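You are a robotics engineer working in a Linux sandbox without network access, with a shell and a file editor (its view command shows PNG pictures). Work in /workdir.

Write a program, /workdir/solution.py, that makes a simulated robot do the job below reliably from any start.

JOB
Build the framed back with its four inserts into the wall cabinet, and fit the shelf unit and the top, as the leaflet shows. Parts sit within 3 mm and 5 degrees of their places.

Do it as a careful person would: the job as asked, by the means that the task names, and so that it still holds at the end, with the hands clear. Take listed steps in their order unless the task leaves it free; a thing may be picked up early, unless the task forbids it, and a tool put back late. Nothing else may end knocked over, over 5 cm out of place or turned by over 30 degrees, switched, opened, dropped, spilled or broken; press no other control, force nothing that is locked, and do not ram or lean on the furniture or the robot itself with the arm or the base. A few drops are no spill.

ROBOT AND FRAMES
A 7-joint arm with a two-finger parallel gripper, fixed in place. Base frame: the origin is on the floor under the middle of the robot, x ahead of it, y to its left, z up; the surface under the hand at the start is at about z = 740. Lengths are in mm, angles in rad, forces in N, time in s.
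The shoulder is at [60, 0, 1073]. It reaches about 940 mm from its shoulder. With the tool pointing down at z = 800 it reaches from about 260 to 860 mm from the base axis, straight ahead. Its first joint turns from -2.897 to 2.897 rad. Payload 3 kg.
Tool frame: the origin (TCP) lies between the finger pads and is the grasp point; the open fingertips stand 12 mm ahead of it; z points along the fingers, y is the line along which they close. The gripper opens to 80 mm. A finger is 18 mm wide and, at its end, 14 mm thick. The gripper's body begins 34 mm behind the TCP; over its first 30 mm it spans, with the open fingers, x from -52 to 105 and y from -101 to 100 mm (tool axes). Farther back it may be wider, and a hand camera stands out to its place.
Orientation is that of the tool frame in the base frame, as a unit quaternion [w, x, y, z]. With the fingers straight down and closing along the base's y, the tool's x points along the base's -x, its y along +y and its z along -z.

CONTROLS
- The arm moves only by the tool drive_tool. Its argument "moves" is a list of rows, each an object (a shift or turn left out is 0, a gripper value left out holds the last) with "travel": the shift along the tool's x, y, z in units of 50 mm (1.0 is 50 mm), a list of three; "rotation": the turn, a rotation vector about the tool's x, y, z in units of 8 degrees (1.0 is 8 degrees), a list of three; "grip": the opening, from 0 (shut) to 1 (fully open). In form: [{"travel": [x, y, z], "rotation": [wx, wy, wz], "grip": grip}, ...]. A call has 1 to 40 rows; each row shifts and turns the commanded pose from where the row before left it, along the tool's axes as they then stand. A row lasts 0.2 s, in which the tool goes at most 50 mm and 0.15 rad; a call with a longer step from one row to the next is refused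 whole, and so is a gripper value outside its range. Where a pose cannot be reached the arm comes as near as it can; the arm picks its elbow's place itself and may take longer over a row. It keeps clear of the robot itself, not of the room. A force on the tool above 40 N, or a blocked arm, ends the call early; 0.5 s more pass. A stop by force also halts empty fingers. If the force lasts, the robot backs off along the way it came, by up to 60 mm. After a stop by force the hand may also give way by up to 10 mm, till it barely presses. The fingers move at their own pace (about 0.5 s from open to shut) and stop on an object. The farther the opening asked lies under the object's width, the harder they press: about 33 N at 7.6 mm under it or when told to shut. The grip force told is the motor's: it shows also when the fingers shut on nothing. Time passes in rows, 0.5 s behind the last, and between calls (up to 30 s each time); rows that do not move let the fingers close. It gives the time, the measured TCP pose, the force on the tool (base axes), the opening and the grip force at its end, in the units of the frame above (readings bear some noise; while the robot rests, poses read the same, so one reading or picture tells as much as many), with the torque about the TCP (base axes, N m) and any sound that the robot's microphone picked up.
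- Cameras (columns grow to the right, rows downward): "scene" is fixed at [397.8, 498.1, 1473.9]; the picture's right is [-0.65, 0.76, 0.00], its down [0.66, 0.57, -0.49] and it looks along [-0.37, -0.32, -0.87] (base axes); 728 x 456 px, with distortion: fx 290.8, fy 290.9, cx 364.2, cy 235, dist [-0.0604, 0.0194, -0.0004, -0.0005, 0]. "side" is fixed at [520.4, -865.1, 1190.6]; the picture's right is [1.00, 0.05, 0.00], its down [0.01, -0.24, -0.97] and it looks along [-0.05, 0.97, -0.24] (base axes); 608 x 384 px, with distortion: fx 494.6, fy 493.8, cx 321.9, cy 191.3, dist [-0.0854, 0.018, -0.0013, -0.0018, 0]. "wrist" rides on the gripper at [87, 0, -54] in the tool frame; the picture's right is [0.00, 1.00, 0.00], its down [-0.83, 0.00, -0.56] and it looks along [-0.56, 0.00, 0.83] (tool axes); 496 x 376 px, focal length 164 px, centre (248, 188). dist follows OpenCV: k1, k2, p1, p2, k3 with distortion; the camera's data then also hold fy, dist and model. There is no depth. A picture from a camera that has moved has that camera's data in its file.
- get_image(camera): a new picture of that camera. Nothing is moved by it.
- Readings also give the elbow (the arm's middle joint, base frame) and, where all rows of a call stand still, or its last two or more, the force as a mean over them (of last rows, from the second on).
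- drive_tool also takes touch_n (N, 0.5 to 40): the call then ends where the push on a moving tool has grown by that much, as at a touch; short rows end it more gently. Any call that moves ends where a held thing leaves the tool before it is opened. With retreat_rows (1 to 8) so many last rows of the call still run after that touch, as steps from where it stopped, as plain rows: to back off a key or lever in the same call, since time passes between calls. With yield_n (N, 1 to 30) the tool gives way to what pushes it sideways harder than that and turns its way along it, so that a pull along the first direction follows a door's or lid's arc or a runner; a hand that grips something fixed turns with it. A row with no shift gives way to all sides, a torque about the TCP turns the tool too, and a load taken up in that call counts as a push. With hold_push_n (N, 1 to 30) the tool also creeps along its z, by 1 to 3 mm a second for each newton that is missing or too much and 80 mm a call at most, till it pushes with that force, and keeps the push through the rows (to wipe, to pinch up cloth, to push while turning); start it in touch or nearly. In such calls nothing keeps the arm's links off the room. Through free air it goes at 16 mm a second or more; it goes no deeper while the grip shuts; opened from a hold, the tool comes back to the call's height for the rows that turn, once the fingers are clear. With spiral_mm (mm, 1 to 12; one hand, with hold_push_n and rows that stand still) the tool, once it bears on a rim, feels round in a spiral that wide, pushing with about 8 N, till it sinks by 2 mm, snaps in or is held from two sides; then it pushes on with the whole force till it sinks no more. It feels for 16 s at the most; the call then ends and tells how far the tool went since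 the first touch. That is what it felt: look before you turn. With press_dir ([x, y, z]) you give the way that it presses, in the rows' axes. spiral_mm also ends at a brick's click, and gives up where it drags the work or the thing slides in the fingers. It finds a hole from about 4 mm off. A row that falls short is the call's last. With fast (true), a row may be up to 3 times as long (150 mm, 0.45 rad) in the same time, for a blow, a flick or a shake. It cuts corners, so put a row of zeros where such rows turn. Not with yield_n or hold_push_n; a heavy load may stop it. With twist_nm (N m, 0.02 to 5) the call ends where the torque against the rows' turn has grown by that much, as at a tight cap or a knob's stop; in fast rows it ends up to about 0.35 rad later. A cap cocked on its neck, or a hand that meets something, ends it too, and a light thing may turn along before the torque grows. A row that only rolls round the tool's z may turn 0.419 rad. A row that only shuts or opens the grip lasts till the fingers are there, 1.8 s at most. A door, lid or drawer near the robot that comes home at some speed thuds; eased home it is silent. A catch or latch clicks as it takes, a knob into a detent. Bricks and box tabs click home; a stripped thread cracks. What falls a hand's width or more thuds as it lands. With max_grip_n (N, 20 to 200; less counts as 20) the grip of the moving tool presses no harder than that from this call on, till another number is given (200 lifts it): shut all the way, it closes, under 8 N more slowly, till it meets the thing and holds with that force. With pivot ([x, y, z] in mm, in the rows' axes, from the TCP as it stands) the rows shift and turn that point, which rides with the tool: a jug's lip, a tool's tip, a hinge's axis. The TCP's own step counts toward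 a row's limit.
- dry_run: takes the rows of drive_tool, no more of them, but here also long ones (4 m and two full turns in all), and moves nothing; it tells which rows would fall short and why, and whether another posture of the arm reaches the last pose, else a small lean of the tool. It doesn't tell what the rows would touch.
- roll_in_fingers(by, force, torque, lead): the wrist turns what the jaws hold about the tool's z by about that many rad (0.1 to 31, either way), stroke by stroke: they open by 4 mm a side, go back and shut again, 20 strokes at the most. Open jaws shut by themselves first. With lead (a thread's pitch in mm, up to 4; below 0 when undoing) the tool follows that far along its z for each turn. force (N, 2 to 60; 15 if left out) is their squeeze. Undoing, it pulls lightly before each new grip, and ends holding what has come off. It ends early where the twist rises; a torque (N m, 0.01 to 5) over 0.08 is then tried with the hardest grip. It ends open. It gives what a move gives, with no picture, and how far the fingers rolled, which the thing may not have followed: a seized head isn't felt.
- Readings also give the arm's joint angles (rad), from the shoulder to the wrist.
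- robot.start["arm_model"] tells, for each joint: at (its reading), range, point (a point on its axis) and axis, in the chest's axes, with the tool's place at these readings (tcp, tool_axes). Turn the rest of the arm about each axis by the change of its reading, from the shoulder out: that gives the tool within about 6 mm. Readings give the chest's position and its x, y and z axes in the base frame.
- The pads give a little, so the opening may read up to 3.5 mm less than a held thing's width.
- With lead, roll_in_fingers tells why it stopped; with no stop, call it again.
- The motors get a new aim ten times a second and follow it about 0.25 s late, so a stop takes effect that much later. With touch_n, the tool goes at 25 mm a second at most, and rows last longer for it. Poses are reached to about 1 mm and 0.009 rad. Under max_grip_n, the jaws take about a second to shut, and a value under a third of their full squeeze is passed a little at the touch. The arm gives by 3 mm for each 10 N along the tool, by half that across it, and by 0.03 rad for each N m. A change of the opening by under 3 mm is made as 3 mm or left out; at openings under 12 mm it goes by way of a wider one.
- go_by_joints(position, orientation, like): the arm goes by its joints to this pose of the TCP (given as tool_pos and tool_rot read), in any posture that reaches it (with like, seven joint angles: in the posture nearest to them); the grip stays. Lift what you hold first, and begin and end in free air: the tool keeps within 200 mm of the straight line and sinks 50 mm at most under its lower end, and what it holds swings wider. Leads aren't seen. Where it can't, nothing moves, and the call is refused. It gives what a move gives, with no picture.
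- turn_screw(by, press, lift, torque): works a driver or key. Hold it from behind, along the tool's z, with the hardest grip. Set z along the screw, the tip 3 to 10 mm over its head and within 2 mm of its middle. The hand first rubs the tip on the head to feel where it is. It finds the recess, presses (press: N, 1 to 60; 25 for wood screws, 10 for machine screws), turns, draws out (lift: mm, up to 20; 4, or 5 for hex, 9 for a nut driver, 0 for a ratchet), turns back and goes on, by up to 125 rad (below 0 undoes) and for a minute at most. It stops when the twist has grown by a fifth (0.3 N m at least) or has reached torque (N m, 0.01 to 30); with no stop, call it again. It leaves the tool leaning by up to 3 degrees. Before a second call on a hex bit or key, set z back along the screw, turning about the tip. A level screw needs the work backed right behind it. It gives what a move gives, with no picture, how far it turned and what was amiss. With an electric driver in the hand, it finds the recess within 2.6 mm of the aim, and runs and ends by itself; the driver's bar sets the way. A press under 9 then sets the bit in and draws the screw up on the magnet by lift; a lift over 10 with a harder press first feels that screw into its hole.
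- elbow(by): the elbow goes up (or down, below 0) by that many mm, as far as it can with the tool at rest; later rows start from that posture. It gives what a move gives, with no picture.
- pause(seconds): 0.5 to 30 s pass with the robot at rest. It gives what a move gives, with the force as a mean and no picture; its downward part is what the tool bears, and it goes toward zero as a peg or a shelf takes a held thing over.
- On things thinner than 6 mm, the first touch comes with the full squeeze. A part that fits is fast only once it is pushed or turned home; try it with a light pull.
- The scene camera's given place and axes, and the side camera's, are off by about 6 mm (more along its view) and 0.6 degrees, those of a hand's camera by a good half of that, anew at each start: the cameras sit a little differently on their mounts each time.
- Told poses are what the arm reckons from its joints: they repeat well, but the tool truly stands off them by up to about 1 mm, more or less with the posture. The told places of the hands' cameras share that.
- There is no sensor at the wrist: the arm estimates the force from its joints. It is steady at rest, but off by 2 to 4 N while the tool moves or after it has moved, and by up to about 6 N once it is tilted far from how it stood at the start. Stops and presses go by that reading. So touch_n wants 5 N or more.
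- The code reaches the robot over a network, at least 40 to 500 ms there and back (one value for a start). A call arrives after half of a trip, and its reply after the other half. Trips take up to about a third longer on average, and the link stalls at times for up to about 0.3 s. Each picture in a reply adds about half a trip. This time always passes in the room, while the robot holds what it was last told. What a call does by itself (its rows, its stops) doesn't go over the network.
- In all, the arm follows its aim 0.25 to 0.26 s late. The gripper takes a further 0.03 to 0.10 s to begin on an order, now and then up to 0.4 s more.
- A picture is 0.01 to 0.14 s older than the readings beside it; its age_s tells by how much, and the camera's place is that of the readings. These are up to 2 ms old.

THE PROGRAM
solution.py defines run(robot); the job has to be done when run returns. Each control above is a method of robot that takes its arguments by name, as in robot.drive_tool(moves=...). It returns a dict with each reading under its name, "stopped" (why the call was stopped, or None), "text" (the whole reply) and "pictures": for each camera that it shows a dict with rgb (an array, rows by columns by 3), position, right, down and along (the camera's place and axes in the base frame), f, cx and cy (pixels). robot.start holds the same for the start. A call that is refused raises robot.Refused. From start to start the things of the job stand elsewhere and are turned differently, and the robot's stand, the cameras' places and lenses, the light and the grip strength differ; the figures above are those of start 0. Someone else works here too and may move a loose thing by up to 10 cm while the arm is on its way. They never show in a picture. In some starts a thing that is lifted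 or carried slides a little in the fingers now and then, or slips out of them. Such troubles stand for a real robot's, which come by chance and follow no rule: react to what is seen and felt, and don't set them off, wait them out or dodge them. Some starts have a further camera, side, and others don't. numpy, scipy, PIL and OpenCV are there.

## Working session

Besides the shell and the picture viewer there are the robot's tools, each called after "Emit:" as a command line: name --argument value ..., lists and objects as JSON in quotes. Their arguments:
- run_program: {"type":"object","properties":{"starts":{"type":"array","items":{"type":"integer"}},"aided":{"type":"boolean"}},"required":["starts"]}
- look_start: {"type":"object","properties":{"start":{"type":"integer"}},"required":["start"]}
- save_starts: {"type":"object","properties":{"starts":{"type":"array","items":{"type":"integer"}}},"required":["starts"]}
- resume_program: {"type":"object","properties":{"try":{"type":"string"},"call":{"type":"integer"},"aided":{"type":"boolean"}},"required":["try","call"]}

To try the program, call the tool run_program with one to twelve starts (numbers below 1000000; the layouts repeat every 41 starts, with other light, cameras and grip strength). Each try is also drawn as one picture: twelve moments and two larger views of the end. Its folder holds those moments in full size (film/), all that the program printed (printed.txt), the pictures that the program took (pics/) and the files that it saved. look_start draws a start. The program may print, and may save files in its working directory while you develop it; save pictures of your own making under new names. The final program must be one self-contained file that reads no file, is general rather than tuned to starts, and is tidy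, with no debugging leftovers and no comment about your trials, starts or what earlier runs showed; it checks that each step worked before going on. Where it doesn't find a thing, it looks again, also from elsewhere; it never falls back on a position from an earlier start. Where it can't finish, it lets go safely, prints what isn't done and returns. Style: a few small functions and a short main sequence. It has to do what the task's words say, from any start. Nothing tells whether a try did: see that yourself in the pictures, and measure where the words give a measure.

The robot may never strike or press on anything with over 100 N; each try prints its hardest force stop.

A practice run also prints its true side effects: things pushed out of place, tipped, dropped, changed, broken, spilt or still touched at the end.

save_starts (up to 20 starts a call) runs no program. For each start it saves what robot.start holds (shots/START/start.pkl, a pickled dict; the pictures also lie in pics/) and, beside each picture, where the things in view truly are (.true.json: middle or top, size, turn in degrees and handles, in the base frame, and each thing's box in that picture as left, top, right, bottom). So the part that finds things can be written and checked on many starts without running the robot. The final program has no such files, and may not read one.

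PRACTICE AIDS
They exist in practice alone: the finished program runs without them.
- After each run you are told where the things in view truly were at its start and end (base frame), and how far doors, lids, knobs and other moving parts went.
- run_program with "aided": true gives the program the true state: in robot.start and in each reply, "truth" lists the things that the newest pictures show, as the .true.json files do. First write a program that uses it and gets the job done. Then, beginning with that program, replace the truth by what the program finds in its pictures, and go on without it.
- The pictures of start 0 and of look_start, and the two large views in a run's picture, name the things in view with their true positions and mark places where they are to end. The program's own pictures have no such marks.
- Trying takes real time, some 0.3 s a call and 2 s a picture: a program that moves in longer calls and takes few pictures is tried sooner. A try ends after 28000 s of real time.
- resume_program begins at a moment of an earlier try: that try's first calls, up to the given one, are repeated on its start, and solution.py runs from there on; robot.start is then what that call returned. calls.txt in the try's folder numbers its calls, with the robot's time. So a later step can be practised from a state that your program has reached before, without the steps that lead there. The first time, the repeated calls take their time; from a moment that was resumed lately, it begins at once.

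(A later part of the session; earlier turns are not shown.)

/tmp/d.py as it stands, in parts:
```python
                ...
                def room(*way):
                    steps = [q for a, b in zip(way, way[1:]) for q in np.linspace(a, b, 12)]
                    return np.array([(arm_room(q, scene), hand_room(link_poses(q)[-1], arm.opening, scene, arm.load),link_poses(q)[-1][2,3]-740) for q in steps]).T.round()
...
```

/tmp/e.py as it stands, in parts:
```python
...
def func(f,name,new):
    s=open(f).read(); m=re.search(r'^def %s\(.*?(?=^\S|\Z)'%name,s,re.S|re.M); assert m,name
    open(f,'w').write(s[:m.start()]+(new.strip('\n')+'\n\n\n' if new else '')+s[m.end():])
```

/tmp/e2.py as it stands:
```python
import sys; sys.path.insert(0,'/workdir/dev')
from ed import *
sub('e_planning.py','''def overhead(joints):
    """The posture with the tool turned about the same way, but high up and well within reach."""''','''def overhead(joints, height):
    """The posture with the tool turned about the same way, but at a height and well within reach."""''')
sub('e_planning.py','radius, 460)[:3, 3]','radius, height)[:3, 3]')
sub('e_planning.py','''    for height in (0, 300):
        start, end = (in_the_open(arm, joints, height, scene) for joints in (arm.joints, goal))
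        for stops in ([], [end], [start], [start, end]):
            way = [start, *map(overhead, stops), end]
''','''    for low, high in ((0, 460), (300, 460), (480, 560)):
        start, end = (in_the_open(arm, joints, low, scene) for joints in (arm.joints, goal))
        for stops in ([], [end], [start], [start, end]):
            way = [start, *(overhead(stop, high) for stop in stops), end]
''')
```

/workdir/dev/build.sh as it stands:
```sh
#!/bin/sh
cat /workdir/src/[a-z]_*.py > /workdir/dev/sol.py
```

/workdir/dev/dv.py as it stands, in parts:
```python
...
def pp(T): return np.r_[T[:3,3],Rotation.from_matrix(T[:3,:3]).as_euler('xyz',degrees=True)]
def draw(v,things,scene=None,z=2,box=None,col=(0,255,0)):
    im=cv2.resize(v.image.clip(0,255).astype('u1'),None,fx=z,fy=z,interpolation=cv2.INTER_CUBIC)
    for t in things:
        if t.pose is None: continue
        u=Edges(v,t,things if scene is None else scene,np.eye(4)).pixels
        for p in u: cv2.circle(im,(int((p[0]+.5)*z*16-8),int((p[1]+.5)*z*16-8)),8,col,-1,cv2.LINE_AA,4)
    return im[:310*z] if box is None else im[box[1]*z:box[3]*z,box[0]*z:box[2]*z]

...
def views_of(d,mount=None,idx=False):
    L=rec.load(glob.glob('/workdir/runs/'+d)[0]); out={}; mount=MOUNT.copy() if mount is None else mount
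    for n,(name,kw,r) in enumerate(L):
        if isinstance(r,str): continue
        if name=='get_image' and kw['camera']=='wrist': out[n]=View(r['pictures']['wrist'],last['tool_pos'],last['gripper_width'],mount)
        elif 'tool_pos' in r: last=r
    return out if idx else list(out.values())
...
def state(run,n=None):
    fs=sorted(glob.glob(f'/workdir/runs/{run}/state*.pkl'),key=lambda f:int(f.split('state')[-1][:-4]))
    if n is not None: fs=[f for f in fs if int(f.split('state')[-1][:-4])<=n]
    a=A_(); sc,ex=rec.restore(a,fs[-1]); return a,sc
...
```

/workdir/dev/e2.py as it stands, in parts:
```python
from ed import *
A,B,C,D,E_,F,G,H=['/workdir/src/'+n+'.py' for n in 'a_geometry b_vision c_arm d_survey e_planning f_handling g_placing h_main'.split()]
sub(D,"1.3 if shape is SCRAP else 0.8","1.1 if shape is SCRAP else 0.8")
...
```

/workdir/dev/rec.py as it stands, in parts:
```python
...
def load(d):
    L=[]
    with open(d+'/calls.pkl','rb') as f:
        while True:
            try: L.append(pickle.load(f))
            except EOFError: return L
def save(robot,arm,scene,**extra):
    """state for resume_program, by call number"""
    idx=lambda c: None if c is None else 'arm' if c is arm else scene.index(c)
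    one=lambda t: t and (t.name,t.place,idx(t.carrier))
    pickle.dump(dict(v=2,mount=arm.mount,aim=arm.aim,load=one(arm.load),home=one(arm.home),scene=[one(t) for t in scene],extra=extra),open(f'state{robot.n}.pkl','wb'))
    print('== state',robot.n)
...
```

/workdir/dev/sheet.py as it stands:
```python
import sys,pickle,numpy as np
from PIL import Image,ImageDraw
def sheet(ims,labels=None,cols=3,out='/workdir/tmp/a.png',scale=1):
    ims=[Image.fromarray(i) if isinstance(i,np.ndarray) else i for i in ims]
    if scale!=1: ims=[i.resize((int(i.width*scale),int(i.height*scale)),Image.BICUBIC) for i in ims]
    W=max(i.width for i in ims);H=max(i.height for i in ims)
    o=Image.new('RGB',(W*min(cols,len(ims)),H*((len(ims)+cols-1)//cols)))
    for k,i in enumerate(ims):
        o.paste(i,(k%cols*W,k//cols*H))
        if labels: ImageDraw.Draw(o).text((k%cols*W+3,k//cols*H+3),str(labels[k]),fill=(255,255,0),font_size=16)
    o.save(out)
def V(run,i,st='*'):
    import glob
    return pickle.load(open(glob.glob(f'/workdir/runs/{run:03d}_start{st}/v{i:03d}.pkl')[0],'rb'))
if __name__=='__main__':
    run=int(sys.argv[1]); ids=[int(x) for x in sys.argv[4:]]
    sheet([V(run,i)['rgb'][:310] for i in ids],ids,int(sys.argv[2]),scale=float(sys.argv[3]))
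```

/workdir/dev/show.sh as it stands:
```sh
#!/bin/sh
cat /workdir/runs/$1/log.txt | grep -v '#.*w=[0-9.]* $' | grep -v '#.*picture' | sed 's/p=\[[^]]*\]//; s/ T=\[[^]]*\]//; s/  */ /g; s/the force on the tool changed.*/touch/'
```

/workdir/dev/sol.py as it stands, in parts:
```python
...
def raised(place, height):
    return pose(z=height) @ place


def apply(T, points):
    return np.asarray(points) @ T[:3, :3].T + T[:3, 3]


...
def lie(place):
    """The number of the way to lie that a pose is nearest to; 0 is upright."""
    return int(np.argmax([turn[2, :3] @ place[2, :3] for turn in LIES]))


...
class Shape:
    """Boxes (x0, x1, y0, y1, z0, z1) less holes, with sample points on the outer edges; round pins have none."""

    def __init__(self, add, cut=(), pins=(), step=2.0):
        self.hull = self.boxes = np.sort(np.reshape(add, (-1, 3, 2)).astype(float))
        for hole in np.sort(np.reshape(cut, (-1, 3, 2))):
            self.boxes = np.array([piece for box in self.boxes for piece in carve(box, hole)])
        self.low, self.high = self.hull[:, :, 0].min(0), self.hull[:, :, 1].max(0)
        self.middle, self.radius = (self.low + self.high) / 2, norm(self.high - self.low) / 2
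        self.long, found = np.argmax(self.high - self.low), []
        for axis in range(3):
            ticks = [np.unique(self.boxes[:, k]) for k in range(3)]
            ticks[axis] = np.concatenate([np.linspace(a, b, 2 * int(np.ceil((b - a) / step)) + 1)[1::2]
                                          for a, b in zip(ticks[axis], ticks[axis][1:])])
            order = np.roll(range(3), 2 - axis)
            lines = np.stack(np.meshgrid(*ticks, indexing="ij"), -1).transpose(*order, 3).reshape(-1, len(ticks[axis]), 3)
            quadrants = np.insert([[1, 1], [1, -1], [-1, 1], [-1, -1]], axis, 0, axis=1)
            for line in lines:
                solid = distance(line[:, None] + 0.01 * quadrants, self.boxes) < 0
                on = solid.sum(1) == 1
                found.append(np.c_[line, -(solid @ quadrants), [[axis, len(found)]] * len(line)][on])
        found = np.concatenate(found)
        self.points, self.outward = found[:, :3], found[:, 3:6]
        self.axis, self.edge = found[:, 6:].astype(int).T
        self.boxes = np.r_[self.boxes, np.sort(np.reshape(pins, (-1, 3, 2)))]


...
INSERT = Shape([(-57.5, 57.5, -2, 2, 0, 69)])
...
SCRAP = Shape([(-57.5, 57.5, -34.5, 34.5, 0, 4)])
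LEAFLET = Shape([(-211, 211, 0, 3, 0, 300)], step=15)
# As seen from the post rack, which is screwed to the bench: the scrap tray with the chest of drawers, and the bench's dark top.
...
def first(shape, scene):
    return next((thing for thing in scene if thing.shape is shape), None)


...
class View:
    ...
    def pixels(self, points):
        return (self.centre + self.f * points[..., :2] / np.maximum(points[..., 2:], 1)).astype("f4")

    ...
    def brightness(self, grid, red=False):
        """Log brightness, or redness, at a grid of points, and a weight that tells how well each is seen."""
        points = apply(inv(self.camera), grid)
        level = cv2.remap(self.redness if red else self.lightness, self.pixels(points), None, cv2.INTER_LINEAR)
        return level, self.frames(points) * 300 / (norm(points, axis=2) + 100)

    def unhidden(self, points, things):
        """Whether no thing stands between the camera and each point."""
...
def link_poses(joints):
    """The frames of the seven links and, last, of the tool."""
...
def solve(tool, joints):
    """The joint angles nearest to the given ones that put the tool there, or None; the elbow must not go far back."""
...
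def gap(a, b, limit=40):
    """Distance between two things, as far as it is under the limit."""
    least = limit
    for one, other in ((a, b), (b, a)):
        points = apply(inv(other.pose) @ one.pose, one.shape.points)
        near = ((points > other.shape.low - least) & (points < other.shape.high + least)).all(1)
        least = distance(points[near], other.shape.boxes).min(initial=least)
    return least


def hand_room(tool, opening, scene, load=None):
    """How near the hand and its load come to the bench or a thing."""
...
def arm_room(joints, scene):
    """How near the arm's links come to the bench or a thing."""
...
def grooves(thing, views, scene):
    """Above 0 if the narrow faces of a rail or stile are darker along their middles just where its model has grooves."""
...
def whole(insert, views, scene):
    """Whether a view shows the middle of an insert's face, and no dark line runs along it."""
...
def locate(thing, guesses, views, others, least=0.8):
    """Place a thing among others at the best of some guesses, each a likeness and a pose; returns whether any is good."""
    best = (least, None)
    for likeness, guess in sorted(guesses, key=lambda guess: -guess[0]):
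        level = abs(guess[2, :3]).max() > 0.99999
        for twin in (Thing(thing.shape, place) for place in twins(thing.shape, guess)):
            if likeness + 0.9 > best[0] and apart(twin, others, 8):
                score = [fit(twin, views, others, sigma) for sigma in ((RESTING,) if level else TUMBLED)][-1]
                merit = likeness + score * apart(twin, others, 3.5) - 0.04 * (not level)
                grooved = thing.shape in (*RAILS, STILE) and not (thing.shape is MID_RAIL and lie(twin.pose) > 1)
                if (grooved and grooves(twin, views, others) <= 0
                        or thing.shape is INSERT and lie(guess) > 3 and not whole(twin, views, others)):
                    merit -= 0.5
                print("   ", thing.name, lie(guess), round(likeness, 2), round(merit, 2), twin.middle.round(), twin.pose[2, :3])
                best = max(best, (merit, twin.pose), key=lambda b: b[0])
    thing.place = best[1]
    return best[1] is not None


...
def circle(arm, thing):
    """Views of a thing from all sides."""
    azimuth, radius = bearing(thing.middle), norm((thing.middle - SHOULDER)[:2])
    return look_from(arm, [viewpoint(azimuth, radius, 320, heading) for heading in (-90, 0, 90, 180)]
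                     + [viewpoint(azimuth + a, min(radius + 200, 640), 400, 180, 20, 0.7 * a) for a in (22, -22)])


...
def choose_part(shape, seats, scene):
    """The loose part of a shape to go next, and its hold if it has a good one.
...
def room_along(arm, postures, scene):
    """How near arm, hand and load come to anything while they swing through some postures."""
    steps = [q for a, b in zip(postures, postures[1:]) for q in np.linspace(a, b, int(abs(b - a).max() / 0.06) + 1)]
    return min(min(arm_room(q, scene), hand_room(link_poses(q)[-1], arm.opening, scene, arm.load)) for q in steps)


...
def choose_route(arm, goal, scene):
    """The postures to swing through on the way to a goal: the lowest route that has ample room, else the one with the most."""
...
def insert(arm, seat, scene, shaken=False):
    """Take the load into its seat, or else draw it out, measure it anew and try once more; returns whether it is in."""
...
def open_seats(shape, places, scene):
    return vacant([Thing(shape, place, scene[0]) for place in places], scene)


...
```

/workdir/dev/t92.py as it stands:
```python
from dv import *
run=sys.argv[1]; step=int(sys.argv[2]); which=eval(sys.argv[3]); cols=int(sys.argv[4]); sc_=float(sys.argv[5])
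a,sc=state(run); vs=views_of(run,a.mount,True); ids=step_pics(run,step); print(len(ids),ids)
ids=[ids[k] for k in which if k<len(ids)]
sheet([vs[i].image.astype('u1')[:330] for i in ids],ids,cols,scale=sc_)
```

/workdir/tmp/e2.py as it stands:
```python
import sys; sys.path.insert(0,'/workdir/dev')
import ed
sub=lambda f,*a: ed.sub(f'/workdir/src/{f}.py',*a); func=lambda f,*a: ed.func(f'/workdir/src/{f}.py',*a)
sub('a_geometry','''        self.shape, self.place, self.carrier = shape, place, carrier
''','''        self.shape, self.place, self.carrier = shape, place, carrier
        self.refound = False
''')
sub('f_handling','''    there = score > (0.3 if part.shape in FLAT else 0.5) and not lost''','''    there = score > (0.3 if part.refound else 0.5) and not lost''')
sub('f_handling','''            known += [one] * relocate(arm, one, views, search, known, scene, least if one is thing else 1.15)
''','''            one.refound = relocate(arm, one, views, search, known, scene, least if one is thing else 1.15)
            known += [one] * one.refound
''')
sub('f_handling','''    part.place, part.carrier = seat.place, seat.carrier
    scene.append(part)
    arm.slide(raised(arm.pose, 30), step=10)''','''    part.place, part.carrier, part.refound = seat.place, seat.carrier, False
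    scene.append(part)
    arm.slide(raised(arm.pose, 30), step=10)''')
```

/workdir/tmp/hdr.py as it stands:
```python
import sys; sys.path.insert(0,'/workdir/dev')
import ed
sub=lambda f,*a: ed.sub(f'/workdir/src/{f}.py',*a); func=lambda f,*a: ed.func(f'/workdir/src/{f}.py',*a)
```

```bash
cd /workdir; (cat tmp/hdr.py; cat <<'E'
func('d_survey','whole','''def crack(insert, views, scene):
    """How dark a line runs along the middle of an insert's face; if no view shows that, there may be a faint one."""
    x, z = np.meshgrid(np.linspace(-25, 25, 11), np.linspace(19, 50, 32))
    grid, depths = apply(insert.pose, np.dstack([x, 0 * x, z])), [(0.01, 0.25)]
    for view in views:
        level, weight = view.brightness(grid)
        if view.unhidden(grid.reshape(-1, 3) + (0, 0, 5), scene).all():
            depths.append((weight.min(), np.median(np.median(level, 0) - level.min(0))))
    print("    crack", np.round(max(depths), 2))
    return max(depths)[1]
''')
sub('d_survey','''                if (grooved and grooves(twin, views, others) <= 0
                        or thing.shape is INSERT and lie(guess) > 3 and not whole(twin, views, others)):
                    merit -= 0.5
''','''                if grooved and grooves(twin, views, others) <= 0:
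                    merit -= 0.5
                if thing.shape is INSERT and lie(guess) > 3 and (depth := crack(twin, views, others)) > 0.15:
                    merit -= 2 * depth
''')
E
) > tmp/e2.py; python3 tmp/e2.py; dev/build.sh; dev/show.sh 043_start434 | awk '/practice drop/{g=1} g' | awk '{ if ($1=="stile") {if($4+0>0.95) print} else print }' | cut -c1-130 | head -120
```

```text
! practice drop low
! dropped stile at [128.94 756.6 907.83] home [122.05 760.83 827.69]
 travel 40 2 [0, 0]
 travel 40 2 [0, 0]
 travel 40 2 [0, 0]
 watch [('carcass', 0.51), ('top', 0.74), ('middle rail', 0.78), ('top rail', 0.92)]
 travel 40 2 [0, 0]
 travel 40 2 [0, 0]
 travel 40 2 [0, 0]
 watch [('carcass', 0.52), ('top', 0.81), ('shelf unit', 0.79), ('middle rail', 0.77), ('top rail', 0.9)]
 stile 3 0.41 1.18 [426. 826. 761.] [0.87 0.49 0.1 ]
 stile 3 0.4 1.18 [428. 828. 760.] [0.81 0.58 0.1 ]
 stile 2 0.39 1.17 [427. 827. 761.] [0.83 0.54 0.1 ]
 stile 2 0.39 1.03 [433. 836. 754.] [ 0.7 -0.71 0.01]
! found again stile [159.15 179.74 8.22 -54.99 -83.38 -98.76] [0.87 0.49 0.1 ]
 stile 3 0.6 1.3 [426. 826. 761.] [0.85 0.52 0.1 ]
 stile 3 0.5 1.1 [430. 832. 756.] [0.83 0.56 0.02]
 stile 3 0.49 1.11 [431. 835. 754.] [ 0.78 0.62 -0. ]
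 stile 3 0.49 1.18 [430. 830. 760.] [0.79 0.61 0.1 ]
 stile 3 0.49 1.2 [428. 828. 759.] [0.79 0.61 0.09]
! measured stile [158.93 180.13 7.89 -54.06 -84.68 -99.83] [0.85 0.52 0.1 ]
 hold stile 3.1 [ 12. 0. -143. 0. -12. 0.] [0. 0. 0. 0. 0. 0.]
 travel 40 2 [0, 0]
 watch [('middle rail', 0.78), ('top rail', 0.97)]
 far fit 0.21 [ 0.42 -0.38 -0.14 0.07 -0. 0.09]
 travel 40 2 [0, 0]
 travel 40 2 [0, 0]
 travel 40 2 [0, 0]
 watch [('carcass', 0.5), ('top', 0.76), ('middle rail', 0.85), ('top rail', 0.86)]
 stile 0 0.52 0.98 [ 86. 736. 832.] [0.14 0.4 0.91]
 travel 40 2 [0, 0]
 travel 40 2 [0, 0]
 travel 40 2 [0, 0]
 watch [('carcass', 0.5), ('top', 0.81), ('shelf unit', 0.79), ('middle rail', 0.84), ('top rail', 0.85)]
 carcass 0 0.49 0.45 [294. 424. 854.] [0.02 0.01 1. ]
 carcass 0 0.49 0.45 [294. 425. 857.] [-0.04 -0.06 1. ]
 carcass 0 0.48 0.97 [304. 426. 843.] [-0. 0. 1.]
 carcass 0 0.48 0.48 [304. 426. 843.] [ 0. -0. 1.]
 carcass 0 0.47 0.68 [291. 424. 879.] [-0. 0. 1.]
 carcass 0 0.47 0.68 [285. 423. 882.] [-0.02 -0.01 1. ]
 carcass 0 0.47 0.83 [303. 429. 848.] [-0. 0. 1.]
 carcass 0 0.47 0.43 [302. 427. 857.] [-0.02 -0.01 1. ]
 carcass 0 0.44 0.57 [310. 435. 876.] [0.04 0.01 1. ]
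 carcass 0 0.44 0.68 [303. 433. 860.] [-0.05 -0.02 1. ]
 carcass 0 0.44 0.71 [295. 432. 873.] [-0.02 -0.01 1. ]
 carcass 0 0.44 0.67 [295. 429. 870.] [ 0.02 -0.03 1. ]
 carcass 0 0.44 0.61 [275. 416. 870.] [-0.09 -0.23 0.97]
 carcass 0 0.44 0.62 [275. 414. 874.] [0.05 0.21 0.98]
 carcass 0 0.44 0.56 [282. 424. 906.] [0.12 0.14 0.98]
 carcass 0 0.44 0.6 [274. 428. 910.] [-0.1 -0.43 0.9 ]
 carcass 3 0.43 0.39 [257. 415. 916.] [ 0.91 -0.24 -0.33]
 carcass 3 0.43 0.39 [259. 414. 919.] [-0.88 0.19 -0.43]
 carcass 3 0.41 0.37 [271. 464. 903.] [ 1. 0.04 -0.05]
 carcass 3 0.41 0.37 [272. 463. 902.] [-1. -0.06 -0.05]
 carcass 3 0.41 0.37 [283. 486. 905.] [ 1. 0.02 -0.02]
 carcass 3 0.41 0.37 [299. 478. 901.] [-0.99 -0.07 -0.11]
 carcass 0 0.34 0.34 [426. 296. 842.] [-0. -0. 1.]
 carcass 0 0.34 0.34 [422. 294. 843.] [0. 0. 1.]
 carcass 0 0.21 0.38 [519. 618. 841.] [-0. 0. 1.]
 carcass 0 0.21 0.45 [519. 616. 841.] [-0. -0. 1.]
 travel 40 2 [0, 0]
 travel 40 2 [0, 0]
 travel 40 2 [0, 0]
 watch [('carcass', 0.52), ('top', 0.82), ('shelf unit', 0.86), ('middle rail', 0.82), ('top rail', 0.84), ('stile', 0.3)]
 slid -27 154.0 42.9
 stile 1 0.48 1.0 [100. 727. 833.] [ 0.13 -0.43 0.89]
 stile 1 0.48 1.02 [105. 729. 830.] [0.1 0.51 0.85]
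 stile 1 0.46 0.97 [ 97. 727. 833.] [ 0.15 -0.41 0.9 ]
 stile 4 0.39 1.05 [427. 827. 760.] [-0.32 0.92 -0.21]
! found again stile [-179.45 -397.59 32.59 -12.29 127.81 100.54] [-0.32 0.92 -0.21]
! measured stile [-156.85 -237.66 -0.55 24.55 114.57 -128.71] [-0.28 -0.96 0.1 ]
 travel 40 2 [0, 0]
 travel 40 2 [0, 0]
 travel 40 2 [0, 0]
 watch [('carcass', 0.66), ('top', 0.88), ('shelf unit', 0.88), ('middle rail', 0.9), ('top rail', 0.95), ('stile', 0.46)]
 slid 9 56.5 53.7
 stile 4 0.56 1.05 [427. 834. 748.] [-0.09 -1. -0.01]
 stile 4 0.55 1.07 [424. 831. 747.] [-0.09 -0.99 0.07]
! found again stile [ -7.55 -7.45 28.68 0.55 -3.36 126.51] [-0.09 -0.99 0.07]
 stile 5 0.56 0.96 [426. 834. 745.] [-0.14 -0.99 0.05]
 stile 4 0.54 1.03 [423. 830. 752.] [-0.07 -1. 0.02]
 slid -30 83.8 43.0
 travel 40 2 [0, 0]
 travel 40 2 [0, 0]
 travel 40 2 [0, 0]
 watch [('carcass', 0.67), ('top', 0.89), ('shelf unit', 0.86), ('middle rail', 0.88), ('top rail', 0.95), ('stile', 0.5)]
 slid 0 150.9 150.9
 stile 0 0.52 0.97 [ 78. 744. 817.] [-0.36 -0.12 0.93]
 stile 0 0.51 1.02 [ 77. 738. 826.] [ 0.31 -0.21 0.93]
 stile 1 0.51 1.13 [ 95. 731. 834.] [0.08 0.46 0.88]
 stile 1 0.5 1.15 [ 93. 735. 826.] [0.03 0.45 0.89]
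 stile 1 0.49 0.98 [ 82. 732. 835.] [ 0.24 -0.29 0.93]
 stile 1 0.49 1.05 [ 84. 732. 842.] [-0.01 0.43 0.9 ]
! found again stile [-134.87 10.68 -167.02 110.1 -16.53 -13.08] [0.03 0.45 0.89]
 travel 40 2 [0, 0]
 travel 40 2 [0, 0]
 travel 40 2 [0, 0]
 stile 0 0.6 1.38 [104. 729. 832.] [-0.02 0.41 0.91]
 stile 0 0.6 0.99 [101. 730. 827.] [-0.02 -0.5 0.86]
! measured stile [-131.42 4.65 -164.69 107.45 -16.84 -5.59] [-0.02 0.41 0.91]
 hold stile 4.3 [ 12. 0. -143. 0. -12. 0.] [0. 0. 0. 0. 0. 0.]
 travel 40 2 [60, 20]
 slid 1 33.8 33.8
 watch [('top', 0.67), ('stile', 0.85), ('top rail', 0.74)]
 far fit 0.86 [-2.43 0.13 -0.62 0.07 0.95 2.31]
 near fit 0.68 [-0.76 0.42 0.27 0.02 -0.07 0.01]
 #251 drive t=479.5 F=[-0.4, -0.9, 3.5] w=16.8 stopped in row 3: touch
 travel 40 2 [0, 0]
 travel 40 2 [0, 0]
 travel 40 2 [0, 0]
 watch [('carcass', 0.51), ('top', 0.78), ('middle rail', 0.84), ('top rail', 0.88)]
 slid 2 41.7 41.7
 hold stile 4.1 [ 12. 0. -143. 0. -12. 0.] [0. 0. 0. 0. 0. 0.]
 travel 40 2 [0, 0]
 slid 0 33.6 33.6
 watch [('top', 0.69), ('stile', 0.86), ('top rail', 0.73)]
 far fit 0.85 [-2.67 0.46 -0.5 0.14 0.99 2.42]
 near fit 0.65 [ 0.46 -0.07 -0.82 0.08 0.03 0.27]
 #278 drive t=516.0 F=[-0.1, -0.7, 5.8] w=16.8 stopped in row 4: touch
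 travel 40 2 [0, 0]
```

```bash
cd /workdir/dev; python t92.py 043_start434 1 '[2,3,4,5,6,7,8,9,10,11,12,13]' 4 0.9
```

```text
62 [108, 111, 123, 127, 131, 137, 141, 145, 149, 155, 159, 163, 169, 173, 177, 183, 187, 191, 197, 201, 205, 211, 215, 219, 223, 228, 235, 247, 250, 260, 264, 268, 274, 277, 287, 291, 295, 301, 304, 314, 318, 322, 328, 331, 341, 345, 349, 355, 358, 368, 372, 376, 382, 385, 395, 399, 403, 409, 412, 422, 426, 430]
```

View /workdir/tmp/a.png

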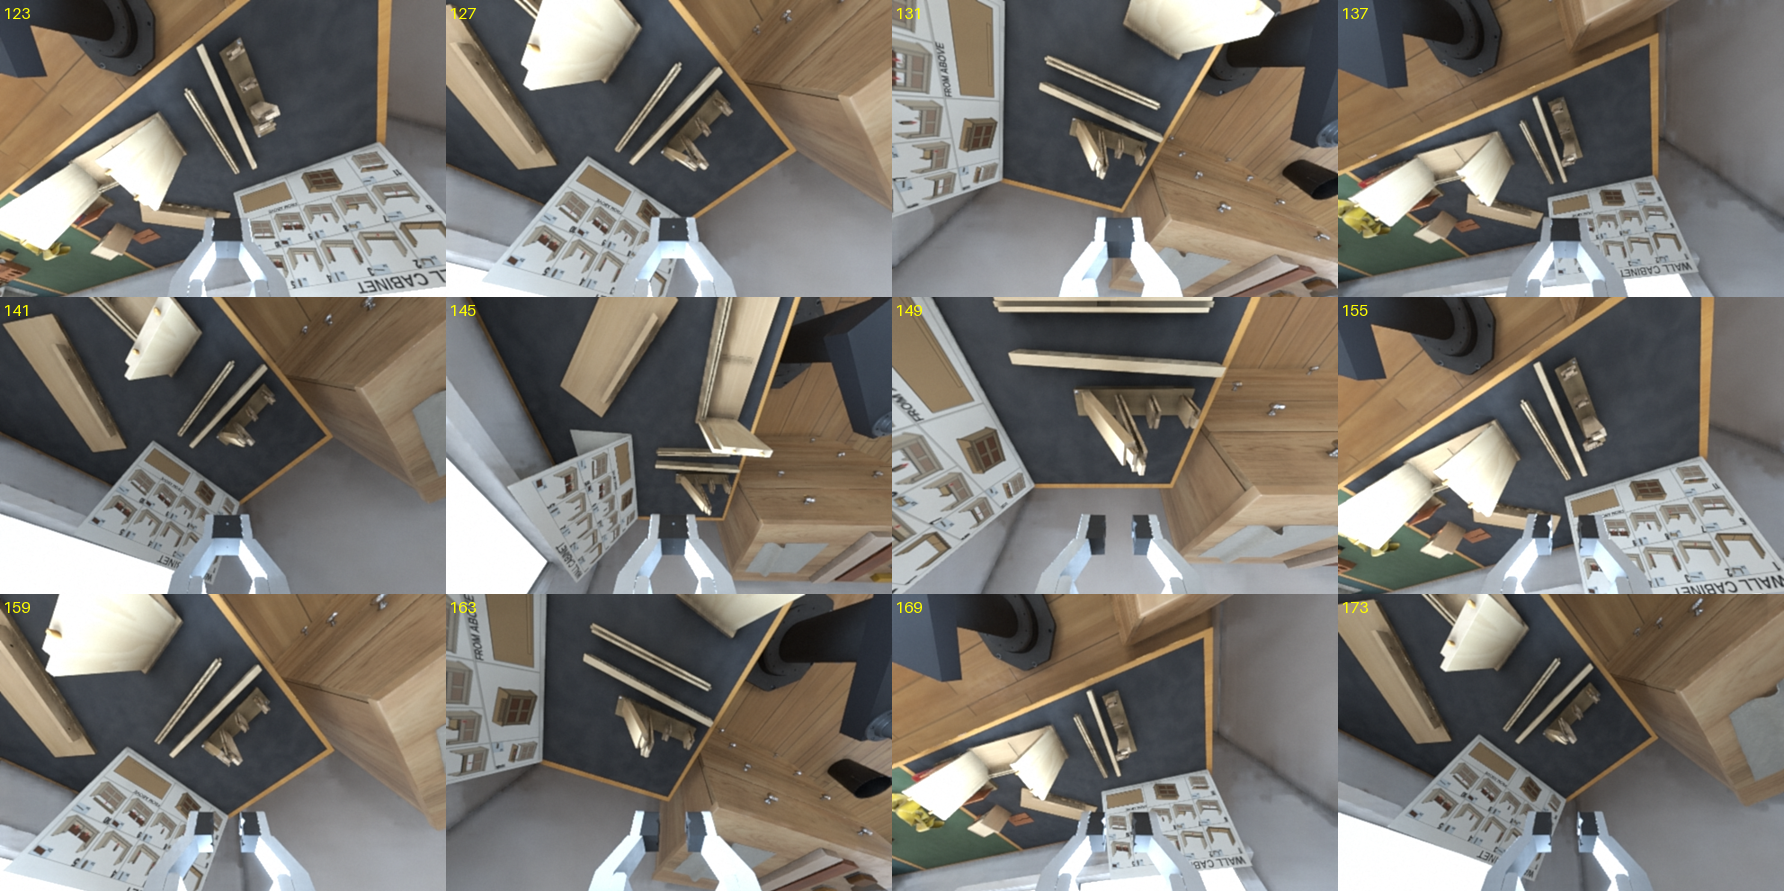

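```bash
cd /workdir/dev; cat > t104.py <<'E'
from dv import *
run='043_start434'; a,sc=state(run,130); vs=views_of(run,a.mount,True)
L=first(LEAFLET,sc); print(pp(L.pose), apply(inv(L.pose),[426,826,761]))
ims=[]
for i in (145,137):
    v=vs[i]; im=draw(v,[L],z=3)
    p=v.pixels(apply(inv(v.camera),[426,826,761])); cv2.circle(im,(int(p[0]*3),int(p[1]*3)),8,(255,0,0),2); ims.append(im)
from PIL import Image
Image.fromarray(np.vstack([ims[0][200:900],ims[1][200:900]])).save('../tmp/a.png')
E
python t104.py
```

```text
[216.88 913.   743.25 -30.99  -0.27 -48.7 ] [203.47  76.81  65.71]
```

View /workdir/tmp/a.png

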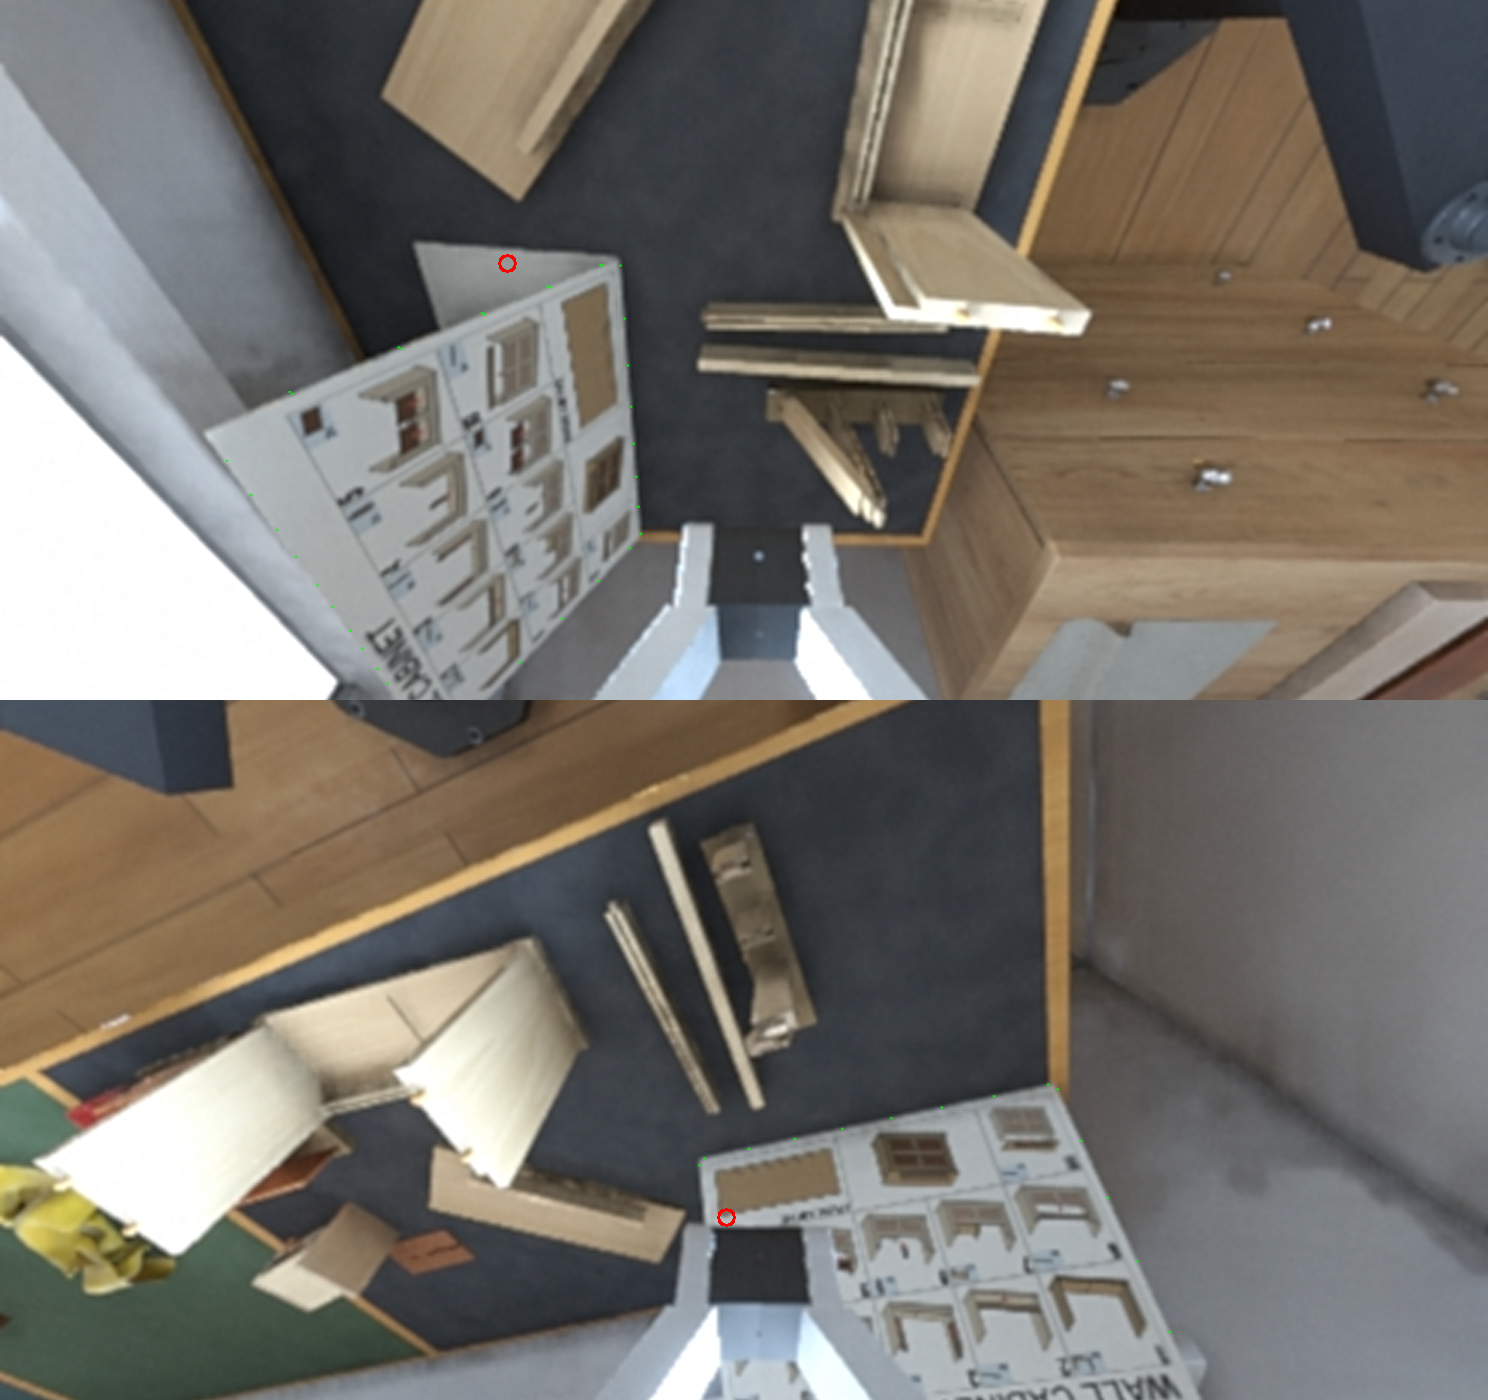

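```bash
cd /workdir; (cat tmp/hdr.py; cat <<'E'
sub('a_geometry','''with sample points on the outer edges; round pins have none."""''','''with sample points on the outer edges; plain boxes only take up room."""''')
sub('a_geometry','''cut=(), pins=(), step''','''cut=(), plain=(), step''')
sub('a_geometry','''        self.boxes = np.r_[self.boxes, np.sort(np.reshape(pins, (-1, 3, 2)))]
''','''        self.boxes = np.r_[self.boxes, np.sort(np.reshape(plain, (-1, 3, 2)))]
        self.bounds = self.boxes[:, :, 0].min(0), self.boxes[:, :, 1].max(0)
''')
sub('a_geometry','''LEAFLET = Shape([(-211, 211, 0, 3, 0, 300)], step=15)''','''LEAFLET = Shape([(-211, 211, 0, 3, 0, 300)], plain=[(-205, 205, 3, 150, 5, 100)], step=15)''')
sub('c_arm','''(points > other.shape.low - least) & (points < other.shape.high + least)''','''(points > other.shape.bounds[0] - least) & (points < other.shape.bounds[1] + least)''')
E
) > tmp/e2.py; python3 tmp/e2.py; dev/build.sh; dev/show.sh 043_start431 | awk '/^STEP 10/{g=1} g' | grep -v "^ insert\|crack" | cut -c1-150 | tail -32;  cd dev; python t92.py 043_start431 10 '[2,3,4,5,6,7,8,9,10,11,12,13]' 4 0.9
```

```text
STEP 10 insert
 hold insert 0.0 [ -0. 0. -46. 0. 0. 0.] [0. 0. 0. 0. 0. 0.]
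 travel 40 2 [0, 120]
 watch [('carcass', 0.69), ('top', 0.79)]
 far fit 0.86 [-0.13 0.3 -0.24 0.05 0.01 0.14]
 near fit 0.65 [-0.1 0. 0.41 0.09 0.04 -0.01]
 gripped 4.3 [-0.39 0.06 0.54 0.19 -0.05 0.15]
 travel 30 2 [120, 0]
! practice drop route
! dropped insert at [ 560.67 275.67 1021.84] home [623.32 168.37 778.54]
 travel 40 2 [0, 0]
 travel 40 2 [0, 0]
 travel 40 2 [0, 0]
 watch [('carcass', 0.66), ('top', 0.88)]
! found again insert [ -3.99 -14.51 40.47 -18.41 -1.14 8.97] [-0. -0.32 0.95]
 travel 27 2 [0, 60]
 travel 35 2 [60, 60]
 travel 32 2 [40, 0]
 travel 36 2 [0, 40]
! measured insert [ -3.63 -14.34 37.11 -17.13 -1.71 8.74] [ 0.01 -0.29 0.96]
 shift insert 2.9 [ 45. 0. -46. 0. -24. 0.] [0. 0. 0. 0. 0. 0.] [-35.36 10.37 0.89 17.15 0.58 0.09] 0.5
 travel 35 2 [40, 120]
 watch [('carcass', 0.55), ('insert', 0.83)]
 far fit 0.82 [-0.82 0.97 -0.15 0.23 0. 0.02]
 near fit 0.85 [-0.76 -0. 0.28 0.13 0. 0.06]
 gripped 4.3 [-0.14 0.15 -0.44 -0.03 0.13 0. ]
 hold insert 6.2 [ 30. 0. -46. 0. 0. 0.] [0. 0. 0. 0. 0. 0.]
 travel None None None
Not done, as the arm finds no free way. Still to fit: insert, top rail, top.
== state 1172
! end
real 2698 s, waiting 1568 s, 1172 calls
11 [1100, 1103, 1118, 1122, 1126, 1131, 1138, 1143, 1153, 1160, 1163]
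```

View /workdir/tmp/a.png

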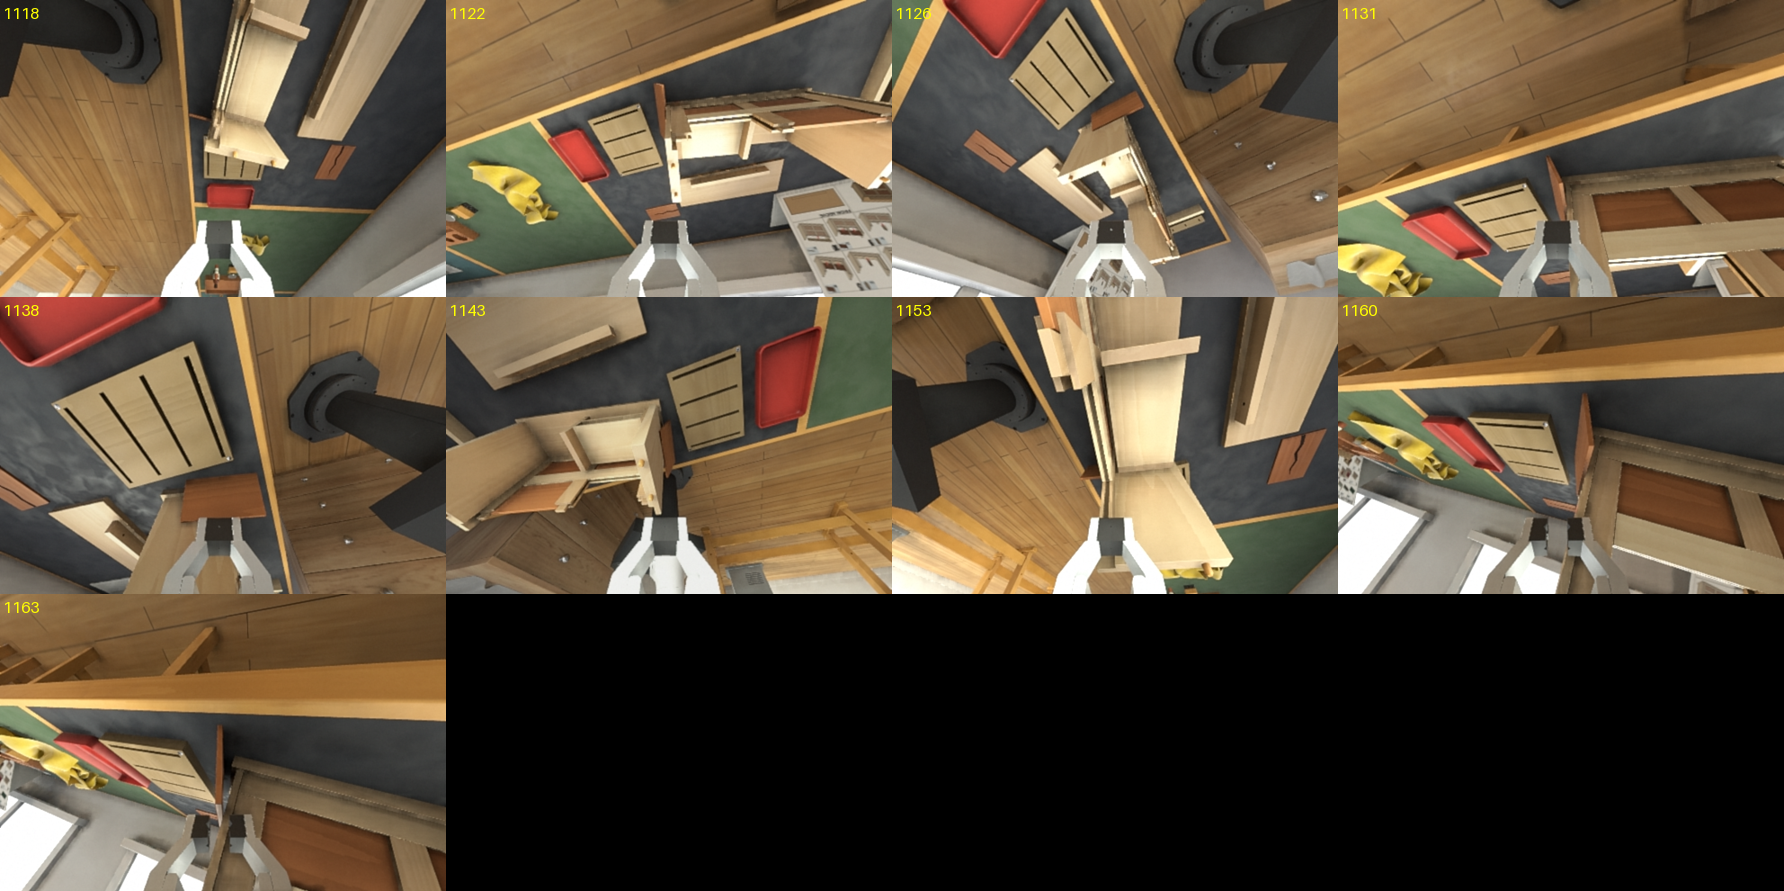

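```bash
cd /workdir/dev; dev=1; ../dev/show.sh 043_start431 >/dev/null; tail -22 ../runs/043_start431/log.txt | cut -c1-150; cat > t105.py <<'E'
from dv import *
run='043_start431'; a,sc=state(run); L=rec.load('/workdir/runs/'+run)
r=L[1171][2]; print(r['tool_pos'],r['joint angles'],r['elbow'])
a.joints=np.array(r['joint angles']); a.opening=r['gripper_width']; a.load=None
q=a.joints
for k in range(12):
    print(k,link_poses(q)[-1][:3,3],link_poses(q)[3,:3,3],hand_room(link_poses(q)[-1],a.opening,sc),arm_room(q,sc),q)
    q=solve(raised(link_poses(q)[-1],20),q)
    if q is None: break
E
python t105.py
```

```text
  #1160 picture
   watch [('carcass', 0.55), ('insert', 0.83)]
   far fit 0.82 [-0.82  0.97 -0.15  0.23  0.    0.02]
  #1161 drive t=2114.4 p=[512.7, 247.4, 822.2] F=[0.8, -1.5, -0.2] T=[-0.1, 0.13, 0.39] w=12.9 
  #1163 picture
   near fit 0.85 [-0.76 -0.    0.28  0.13  0.    0.06]
  #1164 drive t=2118.1 p=[518.7, 237.8, 786.4] F=[-0.4, -0.7, -0.5] T=[-0.2, -0.04, 0.54] w=12.9 
  #1165 drive t=2119.1 p=[518.6, 237.9, 786.4] F=[-0.6, -0.9, -0.5] T=[-0.16, -0.1, 0.42] w=4.3 
   gripped 4.3 [-0.14  0.15 -0.44 -0.03  0.13  0.  ]
  #1166 drive t=2119.9 p=[518.6, 237.9, 786.4] F=[-0.8, -0.8, -0.5] T=[-0.18, -0.15, 0.4] w=4.3 
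  #1167 drive t=2122.1 p=[493.0, 216.7, 788.0] F=[0.2, -0.8, 1.9] T=[0.12, 0.19, 0.34] w=4.3 
  #1168 drive t=2123.1 p=[493.4, 216.2, 786.8] F=[-0.6, -1.9, -0.7] T=[0.19, 0.16, 0.33] w=13.2 
  #1169 drive t=2124.3 p=[493.6, 216.7, 817.1] F=[-0.2, -0.1, -0.7] T=[-0.12, 0.04, 0.22] w=13.2 
  #1170 drive t=2125.6 p=[494.1, 216.7, 867.2] F=[-1.0, -1.1, -1.1] T=[-0.08, -0.04, 0.11] w=13.2 
   hold insert 6.2 [ 30.   0. -46.   0.   0.   0.] [0. 0. 0. 0. 0. 0.]
  #1171 drive t=2126.9 p=[493.9, 216.4, 866.7] F=[-1.2, -1.8, -1.3] T=[-0.01, -0.08, 0.13] w=13.2 
   travel None None None
  #1172 drive t=2129.5 p=[493.7, 217.0, 926.6] F=[0.0, -0.5, -1.5] T=[0.09, 0.06, 0.18] w=13.2 
Not done, as the arm finds no free way. Still to fit: insert, top rail, top.
== state 1172
! end
real 2698 s, waiting 1568 s, 1172 calls
[493.9, 216.4, 866.7] [0.801, 0.344, -0.583, 2.334, -1.89, -0.325, 1.66] [212.0, 90.9, 1346.9]
0 [493.59 217.3  866.62] [ 211.91   91.47 1347.26] 40.0 72.14062996517512 [ 0.8   0.34 -0.58  2.33 -1.89 -0.33  1.66]
1 [493.59 217.3  886.62] [ 199.65  100.01 1350.77] 40.0 77.51778290939514 [ 0.94  0.34 -0.72  2.29 -2.04 -0.38  1.84]
2 [493.59 217.3  906.64] [ 188.58  103.86 1354.68] 40.0 85.75045879024327 [ 1.06  0.33 -0.83  2.25 -2.15 -0.43  1.98]
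```

```bash
cd /workdir/dev; cat >> t105.py <<'E'
seats=open_seats(INSERT,FILLING[5][1],sc); part,hold=choose_part(INSERT,seats,sc); print(hold.cost,hold.joints,pp(link_poses(hold.joints)[-1]))
q=hold.joints
for k in range(14):
    print(k,link_poses(q)[-1][:3,3],link_poses(q)[3,:3,3],hand_room(link_poses(q)[-1],a.opening,sc),arm_room(q,sc),q)
    q=solve(raised(link_poses(q)[-1],20),q)
    if q is None: break
print(choose_route(a,hold.joints,sc))
print('direct',room_along(a,[a.joints,hold.joints],sc))
E
python t105.py | tail -20
```

```text
0 [493.59 217.3  866.62] [ 211.91   91.47 1347.26] 40.0 72.14062996517512 [ 0.8   0.34 -0.58  2.33 -1.89 -0.33  1.66]
1 [493.59 217.3  886.62] [ 199.65  100.01 1350.77] 40.0 77.51778290939514 [ 0.94  0.34 -0.72  2.29 -2.04 -0.38  1.84]
2 [493.59 217.3  906.64] [ 188.58  103.86 1354.68] 40.0 85.75045879024327 [ 1.06  0.33 -0.83  2.25 -2.15 -0.43  1.98]
6.220231404351135 [ 0.47  0.19 -0.    2.41 -0.    0.55 -0.12] [ 505.48  225.12  877.57 -179.91    0.13 -146.  ]
0 [505.48 225.12 877.57] [ 184.33   62.9  1368.38] 3.136158030438004 25.52616810043091 [ 0.47  0.19 -0.    2.41 -0.    0.55 -0.12]
1 [505.48 225.12 897.57] [ 172.     56.66 1374.51] 3.1289951669125458 39.07037256722221 [ 0.47  0.14 -0.    2.4  -0.    0.6  -0.12]
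2 [505.48 225.12 917.57] [ 160.12   50.64 1379.72] 16.412251913896405 54.78652550207015 [ 0.47  0.1  -0.    2.39 -0.    0.65 -0.12]
3 [505.48 225.12 937.57] [ 148.78   44.9  1384.07] 36.24651023845489 71.80854185451953 [ 0.47  0.05 -0.    2.38 -0.    0.7  -0.12]
4 [505.48 225.12 957.57] [ 138.08   39.49 1387.65] 40.0 89.64567755963623 [ 0.47  0.02 -0.    2.37 -0.    0.75 -0.12]
5 [505.48 225.12 977.57] [ 128.11   34.44 1390.55] 40.0 108.0149745919345 [ 0.47 -0.02 -0.    2.35 -0.    0.8  -0.12]
6 [505.48 225.12 997.57] [ 118.93   29.79 1392.85] 40.0 126.7467466098768 [ 0.47 -0.05 -0.    2.33 -0.    0.86 -0.12]
7 [ 505.48  225.12 1017.57] [ 110.58   25.57 1394.64] 40.0 145.73478442253713 [ 0.47 -0.08 -0.    2.31 -0.    0.91 -0.12]
8 [ 505.48  225.12 1037.57] [ 103.11   21.79 1396.  ] 40.0 164.90988636671355 [ 0.47 -0.11 -0.    2.29 -0.    0.96 -0.12]
9 [ 505.48  225.12 1057.57] [  96.53   18.45 1397.02] 40.0 184.2253188393285 [ 0.47 -0.13 -0.    2.26 -0.    1.01 -0.12]
10 [ 505.48  225.12 1077.57] [  90.85   15.58 1397.76] 40.0 203.64851459159422 [ 0.47 -0.15 -0.    2.22 -0.    1.06 -0.12]
11 [ 505.48  225.12 1097.57] [  86.09   13.17 1398.28] 40.0 223.15614778224688 [ 0.47 -0.17 -0.    2.19 -0.    1.12 -0.12]
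12 [ 505.48  225.12 1117.57] [  82.25   11.23 1398.64] 40.0 242.73110648083957 [ 0.47 -0.18 -0.    2.15 -0.    1.17 -0.12]
13 [ 505.48  225.12 1137.57] [  79.32    9.74 1398.87] 40.0 262.3605705204488 [ 0.47 -0.19 -0.    2.11 -0.    1.22 -0.12]
None
direct -12.85244090758091
```

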